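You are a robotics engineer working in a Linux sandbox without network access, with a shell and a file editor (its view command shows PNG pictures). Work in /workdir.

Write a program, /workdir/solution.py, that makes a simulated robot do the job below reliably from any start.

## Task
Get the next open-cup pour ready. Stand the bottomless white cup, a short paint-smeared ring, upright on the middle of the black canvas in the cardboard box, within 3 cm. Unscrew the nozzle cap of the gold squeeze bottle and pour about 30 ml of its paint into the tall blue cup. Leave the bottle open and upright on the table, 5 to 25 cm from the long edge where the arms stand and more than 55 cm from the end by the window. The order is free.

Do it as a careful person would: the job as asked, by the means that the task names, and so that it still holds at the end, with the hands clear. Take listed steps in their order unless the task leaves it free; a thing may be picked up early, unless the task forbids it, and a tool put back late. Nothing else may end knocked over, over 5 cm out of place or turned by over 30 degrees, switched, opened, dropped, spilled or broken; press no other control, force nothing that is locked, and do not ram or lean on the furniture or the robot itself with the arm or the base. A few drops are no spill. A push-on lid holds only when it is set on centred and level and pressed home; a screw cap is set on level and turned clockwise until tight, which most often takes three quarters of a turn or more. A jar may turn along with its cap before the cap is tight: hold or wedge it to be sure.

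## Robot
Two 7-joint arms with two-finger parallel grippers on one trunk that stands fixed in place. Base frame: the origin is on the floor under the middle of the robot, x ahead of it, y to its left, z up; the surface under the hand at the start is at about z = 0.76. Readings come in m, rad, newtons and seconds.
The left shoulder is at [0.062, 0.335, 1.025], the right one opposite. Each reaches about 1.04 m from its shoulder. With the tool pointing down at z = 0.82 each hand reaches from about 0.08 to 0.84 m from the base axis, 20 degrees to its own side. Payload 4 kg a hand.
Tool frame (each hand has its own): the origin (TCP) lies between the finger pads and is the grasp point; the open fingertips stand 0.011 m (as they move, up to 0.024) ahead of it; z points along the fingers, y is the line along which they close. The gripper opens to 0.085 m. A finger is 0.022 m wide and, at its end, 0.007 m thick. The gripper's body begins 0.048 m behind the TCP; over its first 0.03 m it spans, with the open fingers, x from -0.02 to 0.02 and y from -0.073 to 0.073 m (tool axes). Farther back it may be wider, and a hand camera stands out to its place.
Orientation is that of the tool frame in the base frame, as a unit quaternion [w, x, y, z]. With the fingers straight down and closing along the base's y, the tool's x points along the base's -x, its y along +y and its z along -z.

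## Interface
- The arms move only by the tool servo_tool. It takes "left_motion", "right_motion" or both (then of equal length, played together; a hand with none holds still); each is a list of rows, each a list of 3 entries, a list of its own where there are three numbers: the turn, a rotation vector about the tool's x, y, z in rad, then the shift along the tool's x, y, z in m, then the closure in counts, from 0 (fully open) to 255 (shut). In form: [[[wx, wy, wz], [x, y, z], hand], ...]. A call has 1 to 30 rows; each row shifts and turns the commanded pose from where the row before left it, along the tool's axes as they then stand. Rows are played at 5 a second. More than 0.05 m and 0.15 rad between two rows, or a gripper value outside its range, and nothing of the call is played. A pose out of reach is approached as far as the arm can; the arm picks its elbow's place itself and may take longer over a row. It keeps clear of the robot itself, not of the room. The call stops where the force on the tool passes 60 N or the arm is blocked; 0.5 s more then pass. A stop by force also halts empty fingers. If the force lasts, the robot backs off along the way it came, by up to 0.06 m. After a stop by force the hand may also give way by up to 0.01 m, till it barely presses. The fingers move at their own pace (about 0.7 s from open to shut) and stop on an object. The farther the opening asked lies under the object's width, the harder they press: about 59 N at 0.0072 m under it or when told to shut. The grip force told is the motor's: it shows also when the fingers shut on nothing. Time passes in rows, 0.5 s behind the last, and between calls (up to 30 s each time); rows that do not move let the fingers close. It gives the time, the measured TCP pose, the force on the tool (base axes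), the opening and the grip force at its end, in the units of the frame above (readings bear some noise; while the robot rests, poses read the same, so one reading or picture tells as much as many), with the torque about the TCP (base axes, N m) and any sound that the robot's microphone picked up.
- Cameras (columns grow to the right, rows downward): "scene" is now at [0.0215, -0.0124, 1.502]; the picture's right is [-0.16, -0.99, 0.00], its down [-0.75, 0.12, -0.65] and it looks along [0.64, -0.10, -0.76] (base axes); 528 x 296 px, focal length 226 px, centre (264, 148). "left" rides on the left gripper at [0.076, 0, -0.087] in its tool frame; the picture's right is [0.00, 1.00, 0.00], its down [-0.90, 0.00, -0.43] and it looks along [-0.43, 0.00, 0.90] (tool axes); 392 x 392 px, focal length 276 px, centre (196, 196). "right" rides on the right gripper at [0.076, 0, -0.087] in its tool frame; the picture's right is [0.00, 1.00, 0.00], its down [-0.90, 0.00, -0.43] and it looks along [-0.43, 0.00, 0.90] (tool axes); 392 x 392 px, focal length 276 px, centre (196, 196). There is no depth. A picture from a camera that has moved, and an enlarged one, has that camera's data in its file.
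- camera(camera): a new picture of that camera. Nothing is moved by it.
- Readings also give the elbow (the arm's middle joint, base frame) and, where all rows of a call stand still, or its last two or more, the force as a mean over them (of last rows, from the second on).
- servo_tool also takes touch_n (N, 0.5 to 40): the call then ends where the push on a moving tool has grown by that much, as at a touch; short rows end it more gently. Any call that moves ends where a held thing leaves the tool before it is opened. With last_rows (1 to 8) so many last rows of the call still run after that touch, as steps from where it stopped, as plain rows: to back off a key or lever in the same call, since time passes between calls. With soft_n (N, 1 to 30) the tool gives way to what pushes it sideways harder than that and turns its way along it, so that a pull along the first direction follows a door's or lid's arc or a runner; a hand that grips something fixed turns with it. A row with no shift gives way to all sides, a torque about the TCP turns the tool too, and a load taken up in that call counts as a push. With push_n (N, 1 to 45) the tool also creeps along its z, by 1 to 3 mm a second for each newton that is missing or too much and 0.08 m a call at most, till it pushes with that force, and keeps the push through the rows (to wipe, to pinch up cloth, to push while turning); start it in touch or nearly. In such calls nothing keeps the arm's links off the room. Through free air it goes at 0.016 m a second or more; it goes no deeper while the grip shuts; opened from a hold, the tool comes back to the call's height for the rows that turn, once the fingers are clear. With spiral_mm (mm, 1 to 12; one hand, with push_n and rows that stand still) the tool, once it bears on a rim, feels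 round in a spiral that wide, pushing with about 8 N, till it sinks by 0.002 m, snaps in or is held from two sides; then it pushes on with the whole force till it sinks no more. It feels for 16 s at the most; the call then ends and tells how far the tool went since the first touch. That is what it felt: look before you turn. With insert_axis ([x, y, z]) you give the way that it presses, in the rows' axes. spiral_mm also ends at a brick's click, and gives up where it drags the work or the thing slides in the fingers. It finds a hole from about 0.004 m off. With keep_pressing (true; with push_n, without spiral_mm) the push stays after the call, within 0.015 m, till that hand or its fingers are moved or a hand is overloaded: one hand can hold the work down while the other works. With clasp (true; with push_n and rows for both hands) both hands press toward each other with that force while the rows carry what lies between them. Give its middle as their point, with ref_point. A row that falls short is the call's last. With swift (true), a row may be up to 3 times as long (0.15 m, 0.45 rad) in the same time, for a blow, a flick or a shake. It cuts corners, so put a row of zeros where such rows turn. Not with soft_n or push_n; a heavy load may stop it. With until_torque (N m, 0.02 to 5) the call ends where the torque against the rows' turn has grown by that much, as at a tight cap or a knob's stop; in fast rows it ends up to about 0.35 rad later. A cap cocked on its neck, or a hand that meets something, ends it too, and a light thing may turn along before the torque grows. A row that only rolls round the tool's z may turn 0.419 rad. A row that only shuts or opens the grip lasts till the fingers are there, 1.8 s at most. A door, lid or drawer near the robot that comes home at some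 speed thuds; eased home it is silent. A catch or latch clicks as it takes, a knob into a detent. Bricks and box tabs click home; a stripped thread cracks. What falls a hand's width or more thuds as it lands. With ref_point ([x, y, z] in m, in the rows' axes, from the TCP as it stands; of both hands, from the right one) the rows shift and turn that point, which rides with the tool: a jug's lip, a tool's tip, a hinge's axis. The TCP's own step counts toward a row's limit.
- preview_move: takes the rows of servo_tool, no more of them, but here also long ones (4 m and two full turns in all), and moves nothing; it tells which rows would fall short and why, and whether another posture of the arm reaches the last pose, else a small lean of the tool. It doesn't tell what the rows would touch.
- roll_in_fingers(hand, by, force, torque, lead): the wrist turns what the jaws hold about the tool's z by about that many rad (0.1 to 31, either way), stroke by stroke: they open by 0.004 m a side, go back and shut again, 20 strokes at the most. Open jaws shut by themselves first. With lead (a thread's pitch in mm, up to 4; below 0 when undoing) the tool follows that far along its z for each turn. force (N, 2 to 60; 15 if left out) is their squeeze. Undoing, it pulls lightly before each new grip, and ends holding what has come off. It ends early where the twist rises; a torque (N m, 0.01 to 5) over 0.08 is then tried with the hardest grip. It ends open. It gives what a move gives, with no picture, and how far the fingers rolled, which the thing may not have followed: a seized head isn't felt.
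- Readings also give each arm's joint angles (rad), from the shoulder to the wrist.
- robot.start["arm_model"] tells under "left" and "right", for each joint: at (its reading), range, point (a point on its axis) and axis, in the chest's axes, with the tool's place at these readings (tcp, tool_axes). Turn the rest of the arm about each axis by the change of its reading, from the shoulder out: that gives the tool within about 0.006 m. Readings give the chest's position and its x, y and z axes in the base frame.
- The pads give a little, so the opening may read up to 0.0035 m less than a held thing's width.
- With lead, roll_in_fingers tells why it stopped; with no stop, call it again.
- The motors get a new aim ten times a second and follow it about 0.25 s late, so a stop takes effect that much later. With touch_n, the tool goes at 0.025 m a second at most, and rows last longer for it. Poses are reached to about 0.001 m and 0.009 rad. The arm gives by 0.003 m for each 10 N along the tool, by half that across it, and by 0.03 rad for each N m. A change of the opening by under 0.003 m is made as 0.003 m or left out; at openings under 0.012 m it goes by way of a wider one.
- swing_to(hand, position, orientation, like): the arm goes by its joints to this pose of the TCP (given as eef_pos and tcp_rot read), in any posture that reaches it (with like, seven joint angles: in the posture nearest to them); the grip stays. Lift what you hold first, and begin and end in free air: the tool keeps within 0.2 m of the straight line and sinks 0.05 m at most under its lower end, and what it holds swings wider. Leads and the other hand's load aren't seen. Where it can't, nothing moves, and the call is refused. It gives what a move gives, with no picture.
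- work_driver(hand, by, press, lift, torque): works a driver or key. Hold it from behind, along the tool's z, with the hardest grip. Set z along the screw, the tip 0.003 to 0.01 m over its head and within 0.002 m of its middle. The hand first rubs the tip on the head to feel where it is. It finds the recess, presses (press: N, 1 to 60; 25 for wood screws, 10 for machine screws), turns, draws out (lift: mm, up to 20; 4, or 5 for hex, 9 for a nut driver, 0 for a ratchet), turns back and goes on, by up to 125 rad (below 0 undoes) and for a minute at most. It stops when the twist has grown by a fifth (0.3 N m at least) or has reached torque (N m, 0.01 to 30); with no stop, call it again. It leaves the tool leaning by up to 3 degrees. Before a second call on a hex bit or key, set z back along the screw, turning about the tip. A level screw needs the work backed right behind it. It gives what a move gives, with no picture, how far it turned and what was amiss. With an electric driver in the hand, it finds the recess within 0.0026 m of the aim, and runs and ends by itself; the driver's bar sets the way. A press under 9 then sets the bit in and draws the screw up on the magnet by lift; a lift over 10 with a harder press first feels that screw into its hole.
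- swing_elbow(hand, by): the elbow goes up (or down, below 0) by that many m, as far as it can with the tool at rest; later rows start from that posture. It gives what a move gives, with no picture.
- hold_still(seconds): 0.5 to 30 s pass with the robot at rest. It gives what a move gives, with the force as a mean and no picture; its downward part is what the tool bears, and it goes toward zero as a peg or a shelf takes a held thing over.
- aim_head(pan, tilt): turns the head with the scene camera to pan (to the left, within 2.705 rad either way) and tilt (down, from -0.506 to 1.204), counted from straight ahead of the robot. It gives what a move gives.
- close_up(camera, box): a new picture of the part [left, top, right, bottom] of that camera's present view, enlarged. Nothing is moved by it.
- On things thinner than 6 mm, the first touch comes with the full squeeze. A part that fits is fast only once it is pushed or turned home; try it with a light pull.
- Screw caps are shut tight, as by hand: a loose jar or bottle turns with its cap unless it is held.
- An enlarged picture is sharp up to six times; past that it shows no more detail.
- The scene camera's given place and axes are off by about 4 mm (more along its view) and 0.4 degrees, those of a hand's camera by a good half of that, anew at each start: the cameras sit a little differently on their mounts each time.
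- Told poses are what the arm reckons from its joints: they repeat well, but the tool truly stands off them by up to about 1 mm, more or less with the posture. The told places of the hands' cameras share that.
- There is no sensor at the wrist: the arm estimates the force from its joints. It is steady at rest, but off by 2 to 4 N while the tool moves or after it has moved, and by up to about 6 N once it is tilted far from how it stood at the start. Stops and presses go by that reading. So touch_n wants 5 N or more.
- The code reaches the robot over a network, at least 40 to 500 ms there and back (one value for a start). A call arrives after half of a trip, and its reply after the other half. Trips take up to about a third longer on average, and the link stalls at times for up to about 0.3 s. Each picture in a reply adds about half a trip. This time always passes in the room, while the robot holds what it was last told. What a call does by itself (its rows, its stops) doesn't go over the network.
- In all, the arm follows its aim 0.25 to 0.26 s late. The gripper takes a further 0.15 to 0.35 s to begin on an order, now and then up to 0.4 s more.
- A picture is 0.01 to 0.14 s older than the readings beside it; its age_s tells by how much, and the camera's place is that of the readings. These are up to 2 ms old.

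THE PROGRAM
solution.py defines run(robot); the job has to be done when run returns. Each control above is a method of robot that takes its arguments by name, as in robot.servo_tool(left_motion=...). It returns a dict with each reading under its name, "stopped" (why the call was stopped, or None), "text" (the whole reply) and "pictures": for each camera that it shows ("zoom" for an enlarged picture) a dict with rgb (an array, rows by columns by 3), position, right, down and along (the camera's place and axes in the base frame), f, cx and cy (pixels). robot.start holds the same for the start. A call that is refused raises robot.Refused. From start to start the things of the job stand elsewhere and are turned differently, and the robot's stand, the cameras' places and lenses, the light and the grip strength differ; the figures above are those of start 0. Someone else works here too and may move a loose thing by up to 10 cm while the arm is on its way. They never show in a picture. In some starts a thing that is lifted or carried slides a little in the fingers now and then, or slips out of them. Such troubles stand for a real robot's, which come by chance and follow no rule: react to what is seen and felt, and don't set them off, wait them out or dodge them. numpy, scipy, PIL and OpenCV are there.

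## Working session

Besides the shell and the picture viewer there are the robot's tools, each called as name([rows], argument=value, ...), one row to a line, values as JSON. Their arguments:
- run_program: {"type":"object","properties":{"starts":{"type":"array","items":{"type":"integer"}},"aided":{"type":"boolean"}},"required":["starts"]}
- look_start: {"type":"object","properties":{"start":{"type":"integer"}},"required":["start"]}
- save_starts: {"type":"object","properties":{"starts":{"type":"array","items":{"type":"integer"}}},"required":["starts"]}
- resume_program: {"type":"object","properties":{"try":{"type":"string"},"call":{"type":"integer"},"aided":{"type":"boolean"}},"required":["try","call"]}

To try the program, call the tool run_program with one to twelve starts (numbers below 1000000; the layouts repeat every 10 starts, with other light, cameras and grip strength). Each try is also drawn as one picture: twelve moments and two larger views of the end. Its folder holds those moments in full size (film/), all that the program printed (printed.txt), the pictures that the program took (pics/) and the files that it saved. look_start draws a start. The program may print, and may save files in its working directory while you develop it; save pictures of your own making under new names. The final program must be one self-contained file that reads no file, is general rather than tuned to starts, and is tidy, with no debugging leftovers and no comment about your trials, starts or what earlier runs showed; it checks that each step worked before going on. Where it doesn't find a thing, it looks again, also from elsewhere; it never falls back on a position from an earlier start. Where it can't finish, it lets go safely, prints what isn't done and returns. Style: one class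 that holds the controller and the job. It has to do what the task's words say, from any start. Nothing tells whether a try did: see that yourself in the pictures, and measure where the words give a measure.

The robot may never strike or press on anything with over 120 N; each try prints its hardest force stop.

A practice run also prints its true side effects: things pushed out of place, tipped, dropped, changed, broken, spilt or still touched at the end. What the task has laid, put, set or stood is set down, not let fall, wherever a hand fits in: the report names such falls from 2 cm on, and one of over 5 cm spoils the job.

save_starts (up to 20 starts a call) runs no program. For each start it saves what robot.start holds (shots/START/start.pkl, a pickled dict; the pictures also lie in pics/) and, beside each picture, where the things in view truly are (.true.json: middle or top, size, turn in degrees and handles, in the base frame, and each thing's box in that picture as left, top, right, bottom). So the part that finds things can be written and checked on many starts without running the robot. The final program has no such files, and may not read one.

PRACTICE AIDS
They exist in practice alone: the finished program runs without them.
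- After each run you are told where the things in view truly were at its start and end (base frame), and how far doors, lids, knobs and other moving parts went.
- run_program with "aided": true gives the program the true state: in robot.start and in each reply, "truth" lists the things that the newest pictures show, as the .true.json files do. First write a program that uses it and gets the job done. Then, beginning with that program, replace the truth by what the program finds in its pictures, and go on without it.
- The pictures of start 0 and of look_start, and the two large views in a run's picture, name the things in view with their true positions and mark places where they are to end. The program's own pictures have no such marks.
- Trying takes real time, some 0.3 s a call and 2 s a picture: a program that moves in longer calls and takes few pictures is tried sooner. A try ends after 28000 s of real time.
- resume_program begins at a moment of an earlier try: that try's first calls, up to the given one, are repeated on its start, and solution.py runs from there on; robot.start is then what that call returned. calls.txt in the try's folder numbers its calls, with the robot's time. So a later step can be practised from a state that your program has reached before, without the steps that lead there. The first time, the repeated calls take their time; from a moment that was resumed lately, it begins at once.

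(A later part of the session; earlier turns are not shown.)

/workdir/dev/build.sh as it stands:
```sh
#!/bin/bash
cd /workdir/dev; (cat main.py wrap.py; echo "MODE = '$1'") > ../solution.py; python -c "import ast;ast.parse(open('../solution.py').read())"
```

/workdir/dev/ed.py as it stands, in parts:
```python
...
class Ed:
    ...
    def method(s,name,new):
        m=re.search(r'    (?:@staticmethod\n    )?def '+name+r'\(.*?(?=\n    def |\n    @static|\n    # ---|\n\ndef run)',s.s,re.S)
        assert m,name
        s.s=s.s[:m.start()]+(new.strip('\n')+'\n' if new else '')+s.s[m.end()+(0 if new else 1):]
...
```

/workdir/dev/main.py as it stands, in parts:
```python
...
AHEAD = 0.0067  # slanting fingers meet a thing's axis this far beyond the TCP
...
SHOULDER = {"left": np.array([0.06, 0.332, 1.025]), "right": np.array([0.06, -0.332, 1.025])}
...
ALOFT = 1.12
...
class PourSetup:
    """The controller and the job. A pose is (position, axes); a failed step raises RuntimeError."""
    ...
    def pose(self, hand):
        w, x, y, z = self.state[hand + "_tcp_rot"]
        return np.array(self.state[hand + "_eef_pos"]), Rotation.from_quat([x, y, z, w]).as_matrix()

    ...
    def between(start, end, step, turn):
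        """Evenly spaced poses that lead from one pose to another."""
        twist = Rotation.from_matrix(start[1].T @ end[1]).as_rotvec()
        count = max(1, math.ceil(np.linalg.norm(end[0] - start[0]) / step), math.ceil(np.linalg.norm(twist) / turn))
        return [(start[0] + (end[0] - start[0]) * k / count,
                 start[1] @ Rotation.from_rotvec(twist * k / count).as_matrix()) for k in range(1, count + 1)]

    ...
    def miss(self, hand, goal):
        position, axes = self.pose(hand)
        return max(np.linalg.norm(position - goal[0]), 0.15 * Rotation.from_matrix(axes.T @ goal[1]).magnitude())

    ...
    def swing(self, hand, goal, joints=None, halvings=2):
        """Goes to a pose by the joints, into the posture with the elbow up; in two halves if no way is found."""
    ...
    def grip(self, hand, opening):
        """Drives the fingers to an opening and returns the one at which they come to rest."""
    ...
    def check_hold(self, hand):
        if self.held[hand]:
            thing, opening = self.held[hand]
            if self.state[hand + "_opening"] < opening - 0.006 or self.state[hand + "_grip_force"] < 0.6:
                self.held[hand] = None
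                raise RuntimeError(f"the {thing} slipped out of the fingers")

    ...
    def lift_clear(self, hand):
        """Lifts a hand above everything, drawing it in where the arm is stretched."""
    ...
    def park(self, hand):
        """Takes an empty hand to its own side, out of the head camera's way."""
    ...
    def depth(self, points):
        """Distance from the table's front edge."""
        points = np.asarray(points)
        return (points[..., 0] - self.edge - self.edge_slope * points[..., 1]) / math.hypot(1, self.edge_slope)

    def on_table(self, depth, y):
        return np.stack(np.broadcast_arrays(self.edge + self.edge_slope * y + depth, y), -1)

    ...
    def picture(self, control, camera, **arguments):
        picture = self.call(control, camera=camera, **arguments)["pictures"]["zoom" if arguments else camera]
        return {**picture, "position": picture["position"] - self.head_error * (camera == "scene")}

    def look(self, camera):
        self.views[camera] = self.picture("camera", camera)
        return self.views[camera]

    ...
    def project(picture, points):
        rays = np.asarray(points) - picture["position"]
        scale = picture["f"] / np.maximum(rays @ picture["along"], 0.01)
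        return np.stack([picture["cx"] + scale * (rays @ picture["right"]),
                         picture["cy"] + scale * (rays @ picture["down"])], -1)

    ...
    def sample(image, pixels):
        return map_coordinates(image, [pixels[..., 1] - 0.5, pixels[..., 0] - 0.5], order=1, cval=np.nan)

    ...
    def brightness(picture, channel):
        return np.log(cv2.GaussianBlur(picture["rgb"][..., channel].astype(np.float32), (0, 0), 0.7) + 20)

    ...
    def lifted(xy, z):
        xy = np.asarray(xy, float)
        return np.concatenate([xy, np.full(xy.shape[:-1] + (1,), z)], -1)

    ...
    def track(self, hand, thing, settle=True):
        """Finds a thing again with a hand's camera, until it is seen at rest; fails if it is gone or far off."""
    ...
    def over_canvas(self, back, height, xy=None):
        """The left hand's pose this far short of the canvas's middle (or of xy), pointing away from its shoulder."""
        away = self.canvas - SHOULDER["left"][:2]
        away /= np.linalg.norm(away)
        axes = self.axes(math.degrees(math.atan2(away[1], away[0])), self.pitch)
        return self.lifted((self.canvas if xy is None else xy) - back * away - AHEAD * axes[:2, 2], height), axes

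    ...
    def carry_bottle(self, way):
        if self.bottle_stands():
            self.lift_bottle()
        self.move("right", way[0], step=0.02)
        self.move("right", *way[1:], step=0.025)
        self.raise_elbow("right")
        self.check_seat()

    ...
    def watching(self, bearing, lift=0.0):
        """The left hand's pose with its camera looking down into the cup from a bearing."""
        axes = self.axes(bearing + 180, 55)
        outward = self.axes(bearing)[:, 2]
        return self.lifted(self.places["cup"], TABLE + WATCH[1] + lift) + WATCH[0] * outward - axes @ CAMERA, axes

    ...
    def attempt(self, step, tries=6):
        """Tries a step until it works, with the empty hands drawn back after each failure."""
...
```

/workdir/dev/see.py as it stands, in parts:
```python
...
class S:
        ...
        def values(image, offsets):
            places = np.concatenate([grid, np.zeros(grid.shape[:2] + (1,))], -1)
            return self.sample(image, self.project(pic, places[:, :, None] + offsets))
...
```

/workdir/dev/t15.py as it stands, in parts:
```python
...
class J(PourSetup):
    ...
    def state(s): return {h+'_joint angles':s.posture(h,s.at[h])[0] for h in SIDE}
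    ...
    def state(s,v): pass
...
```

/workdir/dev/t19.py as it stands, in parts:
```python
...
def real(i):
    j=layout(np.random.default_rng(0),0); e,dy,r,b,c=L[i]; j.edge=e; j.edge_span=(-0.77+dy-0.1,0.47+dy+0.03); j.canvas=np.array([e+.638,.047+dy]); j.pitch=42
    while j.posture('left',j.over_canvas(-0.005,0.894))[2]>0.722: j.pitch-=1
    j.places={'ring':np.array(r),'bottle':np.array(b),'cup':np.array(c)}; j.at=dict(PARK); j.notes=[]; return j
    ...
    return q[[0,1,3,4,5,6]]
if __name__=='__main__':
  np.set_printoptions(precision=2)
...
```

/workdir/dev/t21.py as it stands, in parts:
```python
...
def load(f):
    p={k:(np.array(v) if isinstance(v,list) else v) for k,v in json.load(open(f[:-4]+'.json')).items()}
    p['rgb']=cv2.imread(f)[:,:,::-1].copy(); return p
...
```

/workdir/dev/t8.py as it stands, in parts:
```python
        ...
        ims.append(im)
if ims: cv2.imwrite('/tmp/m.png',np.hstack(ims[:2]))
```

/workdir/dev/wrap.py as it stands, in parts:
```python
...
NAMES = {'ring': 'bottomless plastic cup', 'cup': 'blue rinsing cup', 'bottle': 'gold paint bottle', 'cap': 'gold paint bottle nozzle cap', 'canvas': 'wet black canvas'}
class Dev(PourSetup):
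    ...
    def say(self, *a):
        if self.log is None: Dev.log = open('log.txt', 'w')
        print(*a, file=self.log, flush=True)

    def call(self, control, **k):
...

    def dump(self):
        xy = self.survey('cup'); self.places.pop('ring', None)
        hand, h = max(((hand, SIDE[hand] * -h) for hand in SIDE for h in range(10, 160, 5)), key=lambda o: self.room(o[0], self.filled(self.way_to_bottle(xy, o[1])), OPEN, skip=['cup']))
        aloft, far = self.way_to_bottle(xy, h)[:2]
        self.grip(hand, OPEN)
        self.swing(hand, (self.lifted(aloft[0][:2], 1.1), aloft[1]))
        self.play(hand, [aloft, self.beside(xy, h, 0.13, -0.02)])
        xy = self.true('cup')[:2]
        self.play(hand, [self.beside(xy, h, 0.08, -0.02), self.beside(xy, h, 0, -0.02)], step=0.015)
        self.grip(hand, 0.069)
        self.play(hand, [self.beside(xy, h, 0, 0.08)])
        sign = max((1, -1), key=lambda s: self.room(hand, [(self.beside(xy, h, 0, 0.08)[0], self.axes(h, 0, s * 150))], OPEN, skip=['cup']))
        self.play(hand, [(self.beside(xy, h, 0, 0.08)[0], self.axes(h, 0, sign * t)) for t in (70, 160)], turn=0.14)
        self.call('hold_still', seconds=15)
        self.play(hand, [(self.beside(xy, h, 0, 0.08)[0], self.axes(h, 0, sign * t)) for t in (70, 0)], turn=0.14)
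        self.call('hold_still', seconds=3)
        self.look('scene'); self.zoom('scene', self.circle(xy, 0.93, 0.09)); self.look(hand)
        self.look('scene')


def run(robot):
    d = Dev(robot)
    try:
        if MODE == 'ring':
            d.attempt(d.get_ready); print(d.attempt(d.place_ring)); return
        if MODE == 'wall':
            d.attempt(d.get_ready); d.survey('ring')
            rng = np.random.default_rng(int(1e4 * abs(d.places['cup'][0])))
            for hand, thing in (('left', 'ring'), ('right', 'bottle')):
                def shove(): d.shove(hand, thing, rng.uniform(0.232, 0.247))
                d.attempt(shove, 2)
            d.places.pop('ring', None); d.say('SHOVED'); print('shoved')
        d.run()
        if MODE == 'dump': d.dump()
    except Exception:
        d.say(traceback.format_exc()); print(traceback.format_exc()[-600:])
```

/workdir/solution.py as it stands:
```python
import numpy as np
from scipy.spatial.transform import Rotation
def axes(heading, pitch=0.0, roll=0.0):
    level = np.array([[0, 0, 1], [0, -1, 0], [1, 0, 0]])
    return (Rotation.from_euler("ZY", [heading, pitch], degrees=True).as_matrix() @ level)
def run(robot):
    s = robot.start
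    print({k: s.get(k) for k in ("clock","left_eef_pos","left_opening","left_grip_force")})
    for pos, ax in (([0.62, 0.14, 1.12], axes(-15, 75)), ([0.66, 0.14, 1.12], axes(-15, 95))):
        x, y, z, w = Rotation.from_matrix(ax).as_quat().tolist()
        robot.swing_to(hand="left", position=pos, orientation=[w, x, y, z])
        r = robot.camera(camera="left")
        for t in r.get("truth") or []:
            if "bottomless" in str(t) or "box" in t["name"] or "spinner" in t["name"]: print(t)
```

```bash
cd /workdir/dev; ./e <<'E'
e.rep("""ALOFT = 1.12
""","""ALOFT = 1.12
SLANT = 12  # degrees by which the hand is turned from its arm at the canvas, so that the wrist need not flip
""")
e.rep("""        self.ring_in_box = False
        self.slide""","""        self.slant, self.ring_in_box = SLANT, False
        self.slide""")
e.method('over_canvas','''    def over_canvas(self, back, height, xy=None):
        """The left hand's pose this far short of the canvas's middle (or of xy), pointing away from its shoulder."""
        x, y = self.canvas - SHOULDER["left"][:2]
        heading = math.degrees(math.atan2(y, x)) + self.slant
        axes = self.axes(heading, self.pitch)
        short = back * self.axes(heading)[:2, 2] + AHEAD * axes[:2, 2]
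        return self.lifted((self.canvas if xy is None else xy) - short, height), axes
''')
e.rep("""        self.swing("left", self.over_canvas(0.3, ALOFT))
        self.ring_in_box = True
""","""        self.slant = -math.copysign(SLANT, self.state["left_joint angles"][4])
        self.play("left", [self.over_canvas(0.3, ALOFT)])
        self.check_hold("left")
        if self.miss("left", self.over_canvas(0.3, ALOFT)) > 0.01:
            self.swing("left", self.over_canvas(0.3, ALOFT))
        self.ring_in_box = True
""")
e.rep("""        self.lift_clear("left")
        self.swing("left", self.watching(bearing, 0.1))
        self.track("left", "cup", settle=False)
        self.carry_bottle(way)
""","""        across = self.pose("right")[0][1] > self.places["cup"][1] - 0.05  # the right arm is in the left one's way
        if across:
            self.park("left")
            self.carry_bottle(way)
        self.lift_clear("left")
        self.swing("left", self.watching(bearing, 0.15 if across else 0.1))
        self.track("left", "cup", settle=False)
        if not across:
            self.carry_bottle(way)
""")
E
python - <<'P'
s=open('wrap.py').read()
s=s.replace("""    def dump(self):""","""    drop_at = None

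    def play(self, hand, poses, step=0.035, turn=0.12, **options):
        # practice only: lets the ring go where its way first passes a chosen depth
        if self.drop_at is not None and hand == 'left' and self.held['left'] and self.held['left'][0] == 'ring' and self.pose('left')[0][2] > 0.9:
            way, now = [], self.pose(hand)
            for goal in poses:
                way += self.between(now, goal, 0.01, turn); now = goal
            for k, p in enumerate(way):
                if self.depth(p[0]) > self.drop_at:
                    self.drop_at = None
                    super().play(hand, way[:k + 1][::-1][::3][::-1], step, turn)
                    self.say('DROP at', self.pose('left')[0], 'depth', self.depth(self.pose('left')[0]))
                    self.grip('left', 0.075); self.call('hold_still', seconds=2)
                    return 'dropped'
        return super().play(hand, poses, step, turn, **options)

    def dump(self):""")
s=s.replace("""        if MODE == 'wall':
            d.attempt""","""        if MODE in ('drop', 'dropsee'):
            d.attempt(d.get_ready)
            d.drop_at = np.random.default_rng(int(1e6 * abs(d.places['cup'][0]))).uniform(0.25, 0.5)
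            if MODE == 'drop':
                print(d.attempt(d.place_ring)); return
            d.attempt(d.place_ring, 1); d.look('scene')
            for dy in (0.15, 0.0):
                d.swing('left', (d.lifted(d.on_table(d.wall + 0.03, d.canvas[1] + dy), 1.1), d.axes(-20, 68))); d.look('left')
            t = d.truth[NAMES['ring']]; print('ring', t['centre'], 'depth %.3f' % d.depth(t['centre']), 'tilt', t['tilt']); return
        if MODE == 'wall':
            d.attempt""")
open('wrap.py','w').write(s)
P
./build.sh dropsee
```

```text
(no output)
```

run_program(starts=[230,231,232,233,234,235,236,237,238,239], aided=true)

```text
start 230: the program ran to its end; ended at 86 s after 40 calls; force stops 0; side effects: open cup tipped; open cup was dropped, not set down; picture: runs/031_start230/film.png
truly, at the start (base frame, m): bottomless plastic cup middle [0.386, 0.329, 0.779], turned -85.0 degrees; wet black canvas middle [0.918, 0.047, 0.827], turned -48.0 degrees; gold paint bottle middle [0.437, -0.163, 0.839], turned 24.0 degrees; blue rinsing cup middle [0.44, 0.029, 0.815], turned -139.0 degrees; table front edge top [0.405, -0.15, 0.76], turned -90.0 degrees; gold paint bottle nozzle cap middle [0.437, -0.163, 0.928], turned 24.0 degrees
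truly, at the end (base frame, m): bottomless plastic cup middle [0.645, 0.177, 0.796], turned 54.0 degrees; wet black canvas middle [0.918, 0.047, 0.827], turned -48.0 degrees; gold paint bottle middle [0.437, -0.163, 0.839], turned 24.0 degrees; blue rinsing cup middle [0.44, 0.029, 0.815], turned -139.0 degrees; table front edge top [0.405, -0.15, 0.76], turned -90.0 degrees; gold paint bottle nozzle cap middle [0.437, -0.163, 0.928], turned 24.0 degrees; black paint bottle nozzle cap middle [0.7, -0.502, 0.978], turned -105.0 degrees; cardboard splash box middle [0.897, 0.075, 0.871], turned -90.0 degrees; black paint bottle middle [0.7, -0.502, 0.864], turned -105.0 degrees; paint spinner middle [0.9, 0.05, 0.795], turned to 0.0 degrees (shut 0.0, open 360.0); white mixing cup middle [0.65, -0.61, 0.808], turned -90.0 degrees
truly, parts that move: paint spinner turns from 0 (shut) to 360 (open) degrees: -0 at the start, -0 to -0 on the way, 0 at the end
place_ring: the ring slipped out of the fingers
ring [0.645, 0.177, 0.796] depth 0.359 tilt 98

start 231: the program ran to its end; ended at 76 s after 40 calls; force stops 0; side effects: open cup tipped; open cup was dropped, not set down; picture: runs/031_start231/film.png
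truly, at the start (base frame, m): bottomless plastic cup middle [0.442, 0.029, 0.779], turned 128.0 degrees; wet black canvas middle [0.917, -0.053, 0.827], turned -48.0 degrees; gold paint bottle middle [0.447, -0.452, 0.839], turned 21.0 degrees; blue rinsing cup middle [0.371, -0.135, 0.815], turned 165.0 degrees; table front edge top [0.405, -0.25, 0.76], turned -90.0 degrees; gold paint bottle nozzle cap middle [0.447, -0.452, 0.928], turned 21.0 degrees
truly, at the end (base frame, m): bottomless plastic cup middle [0.645, 0.162, 0.796], turned -92.0 degrees; wet black canvas middle [0.917, -0.053, 0.827], turned -48.0 degrees; gold paint bottle middle [0.447, -0.452, 0.839], turned 21.0 degrees; blue rinsing cup middle [0.371, -0.135, 0.815], turned 165.0 degrees; table front edge top [0.405, -0.25, 0.76], turned -90.0 degrees; gold paint bottle nozzle cap middle [0.447, -0.452, 0.928], turned 21.0 degrees; black paint bottle nozzle cap middle [0.7, -0.609, 0.978], turned -105.0 degrees; cardboard splash box middle [0.897, -0.025, 0.871], turned -90.0 degrees; paint spinner middle [0.9, -0.05, 0.795], turned to -0.0 degrees (shut 0.0, open 360.0); black paint bottle middle [0.7, -0.609, 0.864], turned -105.0 degrees
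truly, parts that move: paint spinner turns from 0 (shut) to 360 (open) degrees: -0 at the start, -0 to -0 on the way, -0 at the end
place_ring: the ring slipped out of the fingers
ring [0.645, 0.162, 0.796] depth 0.372 tilt 98

start 232: the program ran to its end; ended at 70 s after 37 calls; force stops 0; side effects: open cup was dropped, not set down; picture: runs/031_start232/film.png
truly, at the start (base frame, m): bottomless plastic cup middle [0.467, 0.422, 0.779], turned -177.0 degrees; wet black canvas middle [0.917, -0.003, 0.827], turned -48.0 degrees; gold paint bottle middle [0.458, -0.101, 0.839], turned 74.0 degrees; blue rinsing cup middle [0.322, 0.12, 0.815], turned -85.0 degrees; table front edge top [0.405, -0.2, 0.76], turned -90.0 degrees; gold paint bottle nozzle cap middle [0.458, -0.101, 0.928], turned 74.0 degrees
truly, at the end (base frame, m): bottomless plastic cup middle [0.738, 0.23, 0.786], turned 165.0 degrees; wet black canvas middle [0.917, -0.003, 0.827], turned -48.0 degrees; gold paint bottle middle [0.458, -0.101, 0.839], turned 74.0 degrees; blue rinsing cup middle [0.322, 0.12, 0.815], turned -85.0 degrees; table front edge top [0.405, -0.2, 0.76], turned -90.0 degrees; gold paint bottle nozzle cap middle [0.458, -0.101, 0.928], turned 74.0 degrees; black paint bottle nozzle cap middle [0.7, -0.457, 0.978], turned -105.0 degrees; cardboard splash box middle [0.897, 0.025, 0.871], turned -90.0 degrees; black paint bottle middle [0.7, -0.457, 0.864], turned -105.0 degrees; paint spinner middle [0.9, 0.0, 0.795], turned to -0.0 degrees (shut 0.0, open 360.0)
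truly, parts that move: paint spinner turns from 0 (shut) to 360 (open) degrees: -0 at the start, -0 to -0 on the way, -0 at the end
place_ring: the ring slipped out of the fingers
ring [0.738, 0.23, 0.786] depth 0.461 tilt 0

start 233: the program ran to its end; ended at 53 s after 29 calls; force stops 0; side effects: none; picture: runs/031_start233/film.png
truly, at the start (base frame, m): bottomless plastic cup middle [0.384, 0.336, 0.779], turned 76.0 degrees; wet black canvas middle [0.918, 0.047, 0.827], turned -48.0 degrees; gold paint bottle middle [0.362, -0.232, 0.839], turned 98.0 degrees; blue rinsing cup middle [0.388, 0.067, 0.815], turned 172.0 degrees; table front edge top [0.405, -0.15, 0.76], turned -90.0 degrees; gold paint bottle nozzle cap middle [0.362, -0.232, 0.928], turned 98.0 degrees
truly, at the end (base frame, m): bottomless plastic cup middle [0.469, 0.365, 0.779], turned 75.0 degrees; wet black canvas middle [0.918, 0.047, 0.827], turned -48.0 degrees; gold paint bottle middle [0.362, -0.232, 0.839], turned 98.0 degrees; blue rinsing cup middle [0.388, 0.067, 0.815], turned 172.0 degrees; table front edge top [0.405, -0.15, 0.76], turned -90.0 degrees; black paint bottle nozzle cap middle [0.661, -0.45, 0.978], turned -105.0 degrees; gold paint bottle nozzle cap middle [0.362, -0.232, 0.928], turned 98.0 degrees; black paint bottle middle [0.661, -0.45, 0.864], turned -105.0 degrees; cardboard splash box middle [0.897, 0.075, 0.871], turned -90.0 degrees; paint spinner middle [0.9, 0.05, 0.795], turned to -0.0 degrees (shut 0.0, open 360.0); white mixing cup middle [0.65, -0.61, 0.808], turned -90.0 degrees
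truly, parts that move: paint spinner turns from 0 (shut) to 360 (open) degrees: -0 at the start, -0 to -0 on the way, -0 at the end
place_ring: the ring is no longer where it was
ring [0.469, 0.365, 0.779] depth 0.201 tilt 0

start 234: the program ran to its end; ended at 94 s after 37 calls; force stops 0; side effects: open cup tipped; open cup was dropped, not set down; picture: runs/031_start234/film.png
truly, at the start (base frame, m): bottomless plastic cup middle [0.554, 0.163, 0.779], turned -152.0 degrees; wet black canvas middle [0.967, -0.003, 0.827], turned -48.0 degrees; gold paint bottle middle [0.404, -0.318, 0.839], turned -131.0 degrees; blue rinsing cup middle [0.38, -0.013, 0.815], turned -179.0 degrees; table front edge top [0.455, -0.2, 0.76], turned -90.0 degrees; gold paint bottle nozzle cap middle [0.404, -0.318, 0.928], turned -131.0 degrees
truly, at the end (base frame, m): bottomless plastic cup middle [0.772, 0.183, 0.786], turned 165.0 degrees; wet black canvas middle [0.967, -0.003, 0.827], turned -48.0 degrees; gold paint bottle middle [0.404, -0.318, 0.839], turned -131.0 degrees; blue rinsing cup middle [0.38, -0.013, 0.815], turned -179.0 degrees; table front edge top [0.455, -0.2, 0.76], turned -90.0 degrees; gold paint bottle nozzle cap middle [0.404, -0.318, 0.928], turned -131.0 degrees; black paint bottle nozzle cap middle [0.75, -0.448, 0.978], turned -105.0 degrees; cardboard splash box middle [0.947, 0.025, 0.871], turned -90.0 degrees; paint spinner middle [0.95, 0.0, 0.795], turned to 0.0 degrees (shut 0.0, open 360.0); black paint bottle middle [0.75, -0.448, 0.864], turned -105.0 degrees
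truly, parts that move: paint spinner turns from 0 (shut) to 360 (open) degrees: -0 at the start, -0 to -0 on the way, 0 at the end
place_ring: the ring slipped out of the fingers
ring [0.772, 0.183, 0.786] depth 0.447 tilt 180

start 235: the program ran to its end; ended at 73 s after 40 calls; force stops 0; side effects: open cup was dropped, not set down; picture: runs/031_start235/film.png
truly, at the start (base frame, m): bottomless plastic cup middle [0.288, 0.269, 0.779], turned -170.0 degrees; wet black canvas middle [0.867, -0.053, 0.827], turned -48.0 degrees; gold paint bottle middle [0.413, -0.493, 0.839], turned 146.0 degrees; blue rinsing cup middle [0.359, -0.11, 0.815], turned -48.0 degrees; table front edge top [0.355, -0.25, 0.76], turned -90.0 degrees; gold paint bottle nozzle cap middle [0.413, -0.493, 0.928], turned 146.0 degrees; black paint bottle nozzle cap middle [0.692, -0.55, 0.978], turned -105.0 degrees
truly, at the end (base frame, m): bottomless plastic cup middle [0.643, 0.163, 0.786], turned -96.0 degrees; wet black canvas middle [0.867, -0.053, 0.827], turned -48.0 degrees; gold paint bottle middle [0.413, -0.493, 0.839], turned 146.0 degrees; blue rinsing cup middle [0.359, -0.11, 0.815], turned -48.0 degrees; table front edge top [0.355, -0.25, 0.76], turned -90.0 degrees; gold paint bottle nozzle cap middle [0.413, -0.493, 0.928], turned 146.0 degrees; black paint bottle nozzle cap middle [0.692, -0.55, 0.978], turned -105.0 degrees; cardboard splash box middle [0.847, -0.025, 0.871], turned -90.0 degrees; black paint bottle middle [0.692, -0.55, 0.864], turned -105.0 degrees; paint spinner middle [0.85, -0.05, 0.795], turned to 0.0 degrees (shut 0.0, open 360.0)
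truly, parts that move: paint spinner turns from 0 (shut) to 360 (open) degrees: -0 at the start, -0 to -0 on the way, 0 at the end
place_ring: the ring slipped out of the fingers
ring [0.643, 0.163, 0.786] depth 0.414 tilt 0

start 236: the program ran to its end; ended at 111 s after 37 calls; force stops 0; side effects: open cup tipped; open cup was dropped, not set down; picture: runs/031_start236/film.png
truly, at the start (base frame, m): bottomless plastic cup middle [0.449, 0.114, 0.779], turned -105.0 degrees; wet black canvas middle [0.868, 0.047, 0.827], turned -48.0 degrees; gold paint bottle middle [0.341, -0.166, 0.839], turned 20.0 degrees; blue rinsing cup middle [0.261, 0.194, 0.815], turned 112.0 degrees; table front edge top [0.355, -0.15, 0.76], turned -90.0 degrees; gold paint bottle nozzle cap middle [0.341, -0.166, 0.928], turned 20.0 degrees
truly, at the end (base frame, m): bottomless plastic cup middle [0.64, 0.159, 0.796], turned -156.0 degrees; wet black canvas middle [0.868, 0.047, 0.827], turned -48.0 degrees; gold paint bottle middle [0.341, -0.166, 0.839], turned 20.0 degrees; blue rinsing cup middle [0.261, 0.194, 0.815], turned 112.0 degrees; table front edge top [0.355, -0.15, 0.76], turned -90.0 degrees; black paint bottle nozzle cap middle [0.65, -0.494, 0.978], turned -105.0 degrees; gold paint bottle nozzle cap middle [0.341, -0.166, 0.928], turned 20.0 degrees; black paint bottle middle [0.65, -0.494, 0.864], turned -105.0 degrees; cardboard splash box middle [0.847, 0.075, 0.871], turned -90.0 degrees; white mixing cup middle [0.6, -0.61, 0.808], turned -90.0 degrees; paint spinner middle [0.85, 0.05, 0.795], turned to -0.0 degrees (shut 0.0, open 360.0)
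truly, parts that move: paint spinner turns from 0 (shut) to 360 (open) degrees: -0 at the start, -0 to -0 on the way, -0 at the end
place_ring: the ring slipped out of the fingers
ring [0.64, 0.159, 0.796] depth 0.419 tilt 98

start 237: the program ran to its end; ended at 86 s after 31 calls; force stops 0; side effects: none; picture: runs/031_start237/film.png
truly, at the start (base frame, m): bottomless plastic cup middle [0.311, 0.228, 0.779], turned 114.0 degrees; wet black canvas middle [0.918, 0.047, 0.827], turned -48.0 degrees; gold paint bottle middle [0.503, 0.001, 0.839], turned 133.0 degrees; blue rinsing cup middle [0.33, 0.336, 0.815], turned 85.0 degrees; table front edge top [0.405, -0.15, 0.76], turned -90.0 degrees; gold paint bottle nozzle cap middle [0.503, 0.001, 0.928], turned 133.0 degrees
truly, at the end (base frame, m): bottomless plastic cup middle [0.356, 0.179, 0.779], turned 108.0 degrees; wet black canvas middle [0.918, 0.047, 0.827], turned -48.0 degrees; gold paint bottle middle [0.503, 0.001, 0.839], turned 133.0 degrees; blue rinsing cup middle [0.33, 0.336, 0.815], turned 85.0 degrees; table front edge top [0.405, -0.15, 0.76], turned -90.0 degrees; gold paint bottle nozzle cap middle [0.503, 0.001, 0.928], turned 133.0 degrees; black paint bottle nozzle cap middle [0.7, -0.36, 0.978], turned -105.0 degrees; cardboard splash box middle [0.897, 0.075, 0.871], turned -90.0 degrees; paint spinner middle [0.9, 0.05, 0.795], turned to -0.0 degrees (shut 0.0, open 360.0); black paint bottle middle [0.7, -0.36, 0.864], turned -105.0 degrees; white mixing cup middle [0.65, -0.61, 0.808], turned -90.0 degrees
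truly, parts that move: paint spinner turns from 0 (shut) to 360 (open) degrees: -0 at the start, -0 to -0 on the way, -0 at the end
place_ring: the ring is no longer where it was
ring [0.356, 0.179, 0.779] depth 0.082 tilt 0

start 238: the program ran to its end; ended at 72 s after 37 calls; force stops 0; side effects: open cup tipped; open cup was dropped, not set down; picture: runs/031_start238/film.png
truly, at the start (base frame, m): bottomless plastic cup middle [0.406, 0.308, 0.779], turned 42.0 degrees; wet black canvas middle [0.867, -0.003, 0.827], turned -48.0 degrees; gold paint bottle middle [0.356, -0.217, 0.839], turned 89.0 degrees; blue rinsing cup middle [0.315, -0.016, 0.815], turned 110.0 degrees; table front edge top [0.355, -0.2, 0.76], turned -90.0 degrees; gold paint bottle nozzle cap middle [0.356, -0.217, 0.928], turned 89.0 degrees
truly, at the end (base frame, m): bottomless plastic cup middle [0.575, 0.243, 0.786], turned 119.0 degrees; wet black canvas middle [0.867, -0.003, 0.827], turned -48.0 degrees; gold paint bottle middle [0.356, -0.217, 0.839], turned 89.0 degrees; blue rinsing cup middle [0.315, -0.016, 0.815], turned 110.0 degrees; table front edge top [0.355, -0.2, 0.76], turned -90.0 degrees; black paint bottle nozzle cap middle [0.65, -0.531, 0.978], turned -105.0 degrees; gold paint bottle nozzle cap middle [0.356, -0.217, 0.928], turned 89.0 degrees; black paint bottle middle [0.65, -0.531, 0.864], turned -105.0 degrees; cardboard splash box middle [0.847, 0.025, 0.871], turned -90.0 degrees; paint spinner middle [0.85, 0.0, 0.795], turned to -0.0 degrees (shut 0.0, open 360.0); white mixing cup middle [0.6, -0.66, 0.808], turned -90.0 degrees
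truly, parts that move: paint spinner turns from 0 (shut) to 360 (open) degrees: -0 at the start, -0 to -0 on the way, -0 at the end
place_ring: the ring slipped out of the fingers
ring [0.575, 0.243, 0.786] depth 0.343 tilt 180

start 239: the program ran to its end; ended at 109 s after 37 calls; force stops 0; side effects: open cup tipped; open cup is still touched; open cup was dropped, not set down; picture: runs/031_start239/film.png
truly, at the start (base frame, m): bottomless plastic cup middle [0.463, 0.165, 0.779], turned 156.0 degrees; wet black canvas middle [0.868, 0.047, 0.827], turned -48.0 degrees; gold paint bottle middle [0.33, -0.369, 0.839], turned 70.0 degrees; blue rinsing cup middle [0.456, -0.128, 0.815], turned -1.0 degrees; table front edge top [0.355, -0.15, 0.76], turned -90.0 degrees; gold paint bottle nozzle cap middle [0.33, -0.369, 0.928], turned 70.0 degrees; black paint bottle nozzle cap middle [0.562, -0.45, 0.978], turned -105.0 degrees; black paint bottle middle [0.562, -0.45, 0.864], turned -105.0 degrees
truly, at the end (base frame, m): bottomless plastic cup middle [0.187, 0.05, 0.753], turned -10.0 degrees; wet black canvas middle [0.868, 0.047, 0.827], turned -48.0 degrees; gold paint bottle middle [0.33, -0.369, 0.839], turned 70.0 degrees; blue rinsing cup middle [0.456, -0.128, 0.815], turned -1.0 degrees; table front edge top [0.355, -0.15, 0.76], turned -90.0 degrees; black paint bottle nozzle cap middle [0.562, -0.45, 0.978], turned -105.0 degrees; gold paint bottle nozzle cap middle [0.33, -0.369, 0.928], turned 70.0 degrees; black paint bottle middle [0.562, -0.45, 0.864], turned -105.0 degrees; cardboard splash box middle [0.847, 0.075, 0.871], turned -90.0 degrees; white mixing cup middle [0.6, -0.61, 0.808], turned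 -90.0 degrees; paint spinner middle [0.85, 0.05, 0.795], turned to -0.0 degrees (shut 0.0, open 360.0); turquoise paint bottle nozzle cap middle [0.802, -0.51, 0.928], turned -102.0 degrees
truly, parts that move: paint spinner turns from 0 (shut) to 360 (open) degrees: -0 at the start, -0 to -0 on the way, -0 at the end
place_ring: the ring slipped out of the fingers
ring [0.187, 0.05, 0.753] depth -0.039 tilt 98
```

```bash
cd /workdir/dev; cat > t22.py <<'E'
import sys,glob,pickle
from main import *
class R: start=None
j=PourSetup(R)
def samples(pat):
    for d in sorted(glob.glob(pat)):
        for f in sorted(glob.glob(d+'/p*.pkl'))[-2:]:
            r=pickle.load(open(f,'rb')); p=r['pic']
            if r['cam']!='left': continue
            p['rgb']=cv2.imdecode(p['rgb'],1)[:,:,::-1].copy(); yield d,p,r['truth']['bottomless plastic cup'],r
if __name__=='__main__':
    tiles=[]
    for d,p,t,r in samples('../runs/031_*'):
        u,v=j.project(p,t['centre']).astype(int)
        if not(30<u<362 and 30<v<362) or t['centre'][2]<0.785: continue
        c=cv2.resize(p['rgb'][max(v-45,0):v+45,max(u-45,0):u+45,::-1],(225,225),interpolation=cv2.INTER_CUBIC)
        cv2.putText(c,'%s t%d'%(d[-3:],t['tilt']),(2,14),0,0.5,(0,0,255),1); tiles.append(c)
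    while len(tiles)%7: tiles.append(0*tiles[0])
    cv2.imwrite('/tmp/m.png',np.vstack([np.hstack(tiles[i:i+7]) for i in range(0,len(tiles),7)]))
E
python t22.py; grep -E "place_ring>(play|move|swing)|DROP|REFUSED" ../runs/031_start230/log.txt ../runs/031_start236/log.txt ../runs/031_start234/log.txt -h | sed -E 's/F \[[^]]*\]//' | cut -c1-170
```

```text
28 59.7 place_ring>move servo_tool left [0.7862, 0.1259, 1.0212] q [ 0.09  0.65 -0.14  1.37  2.63 -0.38 -2.38] el 1.361  op 0.052 27.6 REL -0 -0 11  
DROP at [0.7862 0.1259 1.0212] depth 0.5001999999999999
29 61.1 place_ring>move>grip servo_tool left [0.7856, 0.1261, 1.0208] q [ 0.09  0.65 -0.14  1.37  2.63 -0.38 -2.38] el 1.361  op 0.0751 0.0 REL -262 -11 37  
30 63.9 place_ring>move hold_still {'seconds': 2}
DROP at [0.5552 0.0838 1.1196] depth 0.3330213493487884
DROP at [0.6532 0.0449 1.1199] depth 0.3281999999999998
```

View /tmp/m.png

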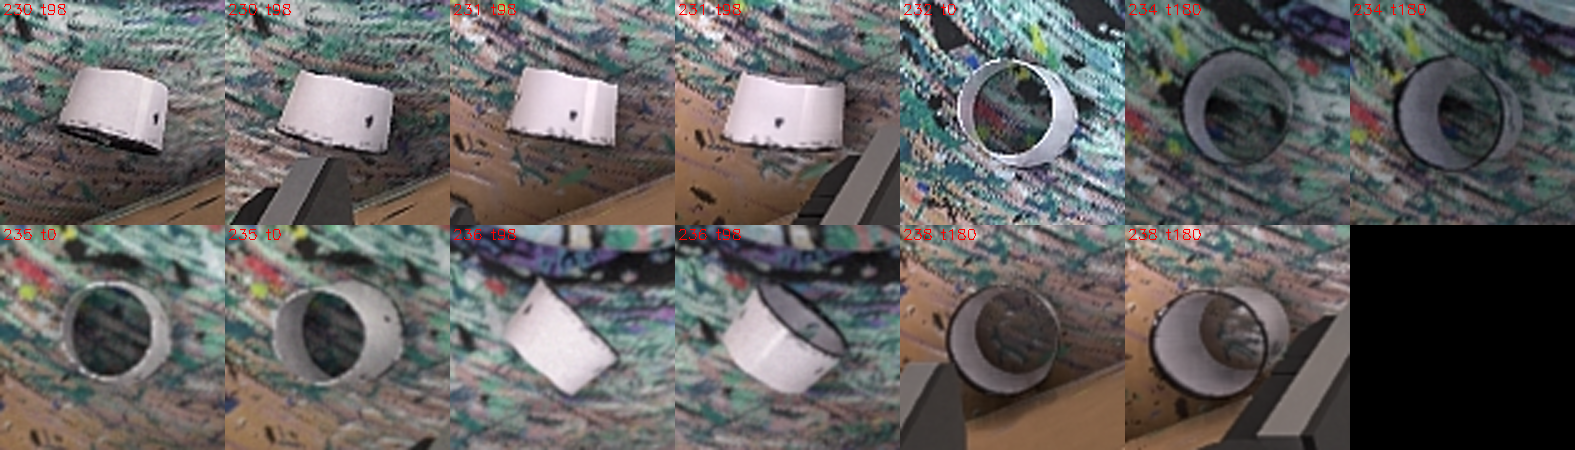

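```bash
cd /workdir/dev; ./e <<'E'
e.rep("""TABLE, SLAB = 0.76, 0.03
""","""TABLE, SLAB, BOX_FLOOR = 0.76, 0.03, 0.767
""")
e.rep("""CAP_FOOT, MOUTH, NECK = 0.145, 0.158, 0.0155
""","""CAP_FOOT, MOUTH, NECK = 0.145, 0.158, 0.0155

# How the ring can come to rest: the downward pitch of its axis from foot to top, and the height of its middle.
UPRIGHT, LYING, INVERTED = -90, 8, 90
RING_MIDDLE = {UPRIGHT: 0.0195, LYING: 0.0295, INVERTED: 0.0195}
""")
e.rep("""    def spot(self, picture, thing, grid, foot=TABLE):
""","""    def fallen_likeness(self, picture, maps, places, heading, rest):
        \"\"\"For each place, how much it looks like the ring resting so: edges round smooth walls, a dark foot.\"\"\"
        def pixels(heights, outward):
            along = (heights - RING[1][0] / 2)[..., None] * axes[:, 2]
            return self.project(picture, middles + along + np.interp(heights, *zip(*RING))[..., None] * outward)

        def along_edges(lines):
            steps = np.diff(lines, axis=-2) @ [1, 1j]
            grain = self.sample(maps[0], (lines[..., 1:, :] + lines[..., :-1, :]) / 2)
            return (-grain * steps.conj() / steps * abs(steps)).real.sum(-1), abs(steps).sum(-1)

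        axes, turns = self.axes(heading, rest), np.linspace(0, 2 * np.pi, 21)[:, None]
        middles = self.lifted(places, RING_MIDDLE[rest])[:, None]
        middles[:, 0, 2] += np.where(self.depth(places) > self.wall, BOX_FLOOR, TABLE)
        around = np.cos(turns) * axes[:, 0] + np.sin(turns) * axes[:, 1]
        flank = np.cross(axes[:, 2], middles - picture["position"])
        flank /= np.linalg.norm(flank, axis=-1, keepdims=True)
        foot, wall, top = (pixels(np.array(height), around) for height in np.linspace(0, RING[1][0], 3))
        flanks = [pixels(np.linspace(0, RING[1][0], 6), side * flank) for side in (1, -1)]
        fits, lengths = np.array([along_edges(line) for line in (foot, top, *flanks)]).transpose(1, 0, 2)
        weights = np.array([1, 1, 2, 2])
        edges = weights @ fits / (weights @ lengths)
        rough = self.sample(maps[1], wall).mean(1)
        dark = (self.sample(maps[2], top) - self.sample(maps[2], foot)).mean(1)
        self.parts = edges, rough, dark  # DEV
        return np.nan_to_num(edges - ROUGH * rough + DARK * dark, nan=-1)

    def spot_fallen(self, picture, grid):
        \"\"\"The likeness, place and attitude (heading, rest) of what looks most like the ring, resting in any way.\"\"\"
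        light = self.brightness(picture, 1)
        slope = cv2.Sobel(light, -1, 1, 0) + 1j * cv2.Sobel(light, -1, 0, 1)
        energy = gaussian_filter(abs(slope) ** 2, 1.0)
        maps = (gaussian_filter(slope ** 2, 1.0) / (energy + EPS), energy / (energy + EPS),
                light - gaussian_filter(light, 2.0))
        attitudes = [(0, UPRIGHT), (0, INVERTED)] + [(heading, LYING) for heading in range(0, 360, 20)]

        def best(places, attitude):
            likeness = self.fallen_likeness(picture, maps, places.reshape(-1, 2), *attitude)
            return likeness.max(), places.reshape(-1, 2)[likeness.argmax()], attitude

        self.maps = maps  # DEV
        found = []
        for attitude in attitudes:
            xy = best(grid, attitude)[1]
            found += [best(self.near(xy, 0.006, 0.001), (attitude[0] + turn, attitude[1])) for turn in (-7, 0, 7)]
        self.found = found  # DEV
        return max(found, key=lambda fit: fit[0])

    def spot(self, picture, thing, grid, foot=TABLE):
""")
e.rep("from scipy.ndimage import gaussian_filter1d,","from scipy.ndimage import gaussian_filter, gaussian_filter1d,")
e.rep("""# The robot.
""","""EPS, ROUGH, DARK = 0.05, 0.5, 1.0

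# The robot.
""")
E
cat > t23.py <<'E'
import sys,time,main
from t22 import *
np.set_printoptions(precision=2,suppress=True,linewidth=200)
if len(sys.argv)>2: main.EPS,main.ROUGH,main.DARK=map(float,sys.argv[2:5])
tiles=[]
for d,p,t,r in samples(sys.argv[1]):
    u,v=j.project(p,t['centre']).astype(int)
    j.edge=r['truth']['table front edge']['centre'][0]-0.125; j.edge_slope=0; j.wall=0.303
    c=p['position']+p['along']*(0.78-p['position'][2])/p['along'][2]
    g=j.near(c,0.26,0.004).reshape(-1,2); g=g[(j.depth(g)>0.02)&(abs(j.depth(g)-j.wall)>0.02)&(np.linalg.norm(g-r['truth']['wet black canvas']['centre'][:2],axis=1)>0.19)]
    t0=time.time(); s,xy,att=j.spot_fallen(p,g); f=j.found
    j.fallen_likeness(p,j.maps,xy[None],*att)
    near=lambda x: np.linalg.norm(x[1]-t['centre'][:2])<0.015
    by={k:max([x[0] for x in f if x[2][1]==k and near(x)],default=-1) for k in RING_MIDDLE}
    opp=max([x[0] for x in f if x[2][1]==8 and near(x) and abs((x[2][0]-att[0]+180)%360-180)>90],default=-1)
    print(d[-3:],'tilt',t['tilt'],'px',u,v,'best %.2f'%s,att,'err',(xy-t['centre'][:2])*1000,'parts',np.ravel(j.parts),'up/ly/inv',np.array(list(by.values())),'opp %.2f'%opp,'false %.2f'%max([x[0] for x in f if not near(x)],default=-1),'%.1fs'%(time.time()-t0))
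E
python t23.py '../runs/031_*'
```

```text
Traceback (most recent call last):
  File "/workdir/dev/t23.py", line 8, in <module>
    j.edge=r['truth']['table front edge']['centre'][0]-0.125; j.edge_slope=0; j.wall=0.303
           ~~~~~~~~~~~~~~~~~~~~~~~~~~~~~~^^^^^^^^^^
KeyError: 'centre'
```

```bash
cd /workdir/dev; sed -i "s/j.edge=r\['truth'\]\['table front edge'\]\['centre'\]\[0\]-0.125/j.edge=r['truth']['wet black canvas']['centre'][0]-0.638/" t23.py; python t23.py '../runs/031_*'
```

```text
230 tilt 98 px 203 184 best 0.51 (220, 8) err [-82.28 201.57] parts [0.46 0.16 0.13] up/ly/inv [-1.    0.39 -1.  ] opp 0.39 false 0.51 4.7s
230 tilt 98 px 109 217 best 0.60 (327, 8) err [-0.97 -2.74] parts [0.74 0.56 0.14] up/ly/inv [-1.   0.6 -1. ] opp -1.00 false 0.53 3.3s
231 tilt 98 px 146 197 best 0.63 (333, 8) err [ 1.88 -2.47] parts [0.73 0.62 0.2 ] up/ly/inv [-1.    0.63 -1.  ] opp -1.00 false 0.55 3.3s
231 tilt 98 px 54 230 best 0.53 (220, 8) err [-89.55 -33.2 ] parts [0.42 0.03 0.12] up/ly/inv [-1.    0.49 -1.  ] opp 0.49 false 0.53 4.5s
232 tilt 0 px 112 144 best 0.52 (7, -90) err [-0.96 -1.99] parts [0.71 0.9  0.26] up/ly/inv [ 0.52 -1.    0.2 ] opp -1.00 false 0.48 4.3s
232 tilt 0 px 21 176 best 0.51 (-7, 8) err [-173.39 -121.34] parts [0.56 0.23 0.07] up/ly/inv [-1 -1 -1] opp -1.00 false 0.51 3.2s
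233 tilt 0 px 123 316 best 0.53 (7, -90) err [-0.48  0.46] parts [0.72 0.83 0.22] up/ly/inv [ 0.53 -1.   -1.  ] opp -1.00 false 0.50 3.2s
233 tilt 0 px 37 346 best 0.53 (0, 8) err [  95.41 -185.5 ] parts [0.52 0.19 0.1 ] up/ly/inv [-1 -1 -1] opp -1.00 false 0.53 3.0s
234 tilt 180 px 147 131 best 0.48 (0, 8) err [-161.24   82.99] parts [0.53 0.27 0.08] up/ly/inv [ 0.23 -1.    0.43] opp -1.00 false 0.48 3.3s
234 tilt 180 px 55 164 best 0.50 (93, 8) err [-369.37 -258.  ] parts [0.3  0.1  0.26] up/ly/inv [-1.   -1.    0.31] opp -1.00 false 0.50 3.3s
235 tilt 0 px 136 169 best 0.43 (0, 8) err [-128.15   45.31] parts [0.47 0.14 0.03] up/ly/inv [ 0.37 -1.    0.19] opp -1.00 false 0.43 3.2s
235 tilt 0 px 44 200 best 0.46 (0, -90) err [ 2.39 -0.35] parts [0.67 0.72 0.15] up/ly/inv [ 0.46 -1.    0.17] opp -1.00 false 0.38 3.4s
236 tilt 98 px 198 143 best 0.55 (113, 8) err [-0.69  3.56] parts [0.67 0.51 0.14] up/ly/inv [-1.    0.55 -1.  ] opp -1.00 false 0.48 3.5s
236 tilt 98 px 105 177 best 0.48 (93, 8) err [-236.87 -204.54] parts [0.33 0.21 0.26] up/ly/inv [-1 -1 -1] opp -1.00 false 0.48 3.3s
237 tilt 0 px 258 348 best 0.54 (0, -90) err [2.23 4.59] parts [0.74 0.85 0.22] up/ly/inv [ 0.54  0.27 -1.  ] opp 0.27 false 0.47 3.4s
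237 tilt 0 px 172 376 best 0.54 (0, 8) err [210.76  11.39] parts [0.58 0.27 0.09] up/ly/inv [-1 -1 -1] opp -1.00 false 0.54 3.3s
238 tilt 180 px 130 223 best 0.56 (100, 8) err [-161.04 -206.19] parts [0.52 0.05 0.06] up/ly/inv [ 0.3  -1.    0.51] opp -1.00 false 0.56 3.3s
238 tilt 180 px 40 254 best 0.56 (93, 8) err [-160.87 -353.02] parts [0.38 0.06 0.21] up/ly/inv [ 0.24 -1.    0.49] opp -1.00 false 0.56 3.3s
239 tilt 98 px 347 374 best 0.52 (0, 8) err [328.2  254.96] parts [0.57 0.19 0.05] up/ly/inv [-1 -1 -1] opp -1.00 false 0.52 4.9s
239 tilt 98 px 264 402 best 0.51 (0, 8) err [330.82 102.08] parts [0.54 0.2  0.06] up/ly/inv [-1 -1 -1] opp -1.00 false 0.51 3.3s
```

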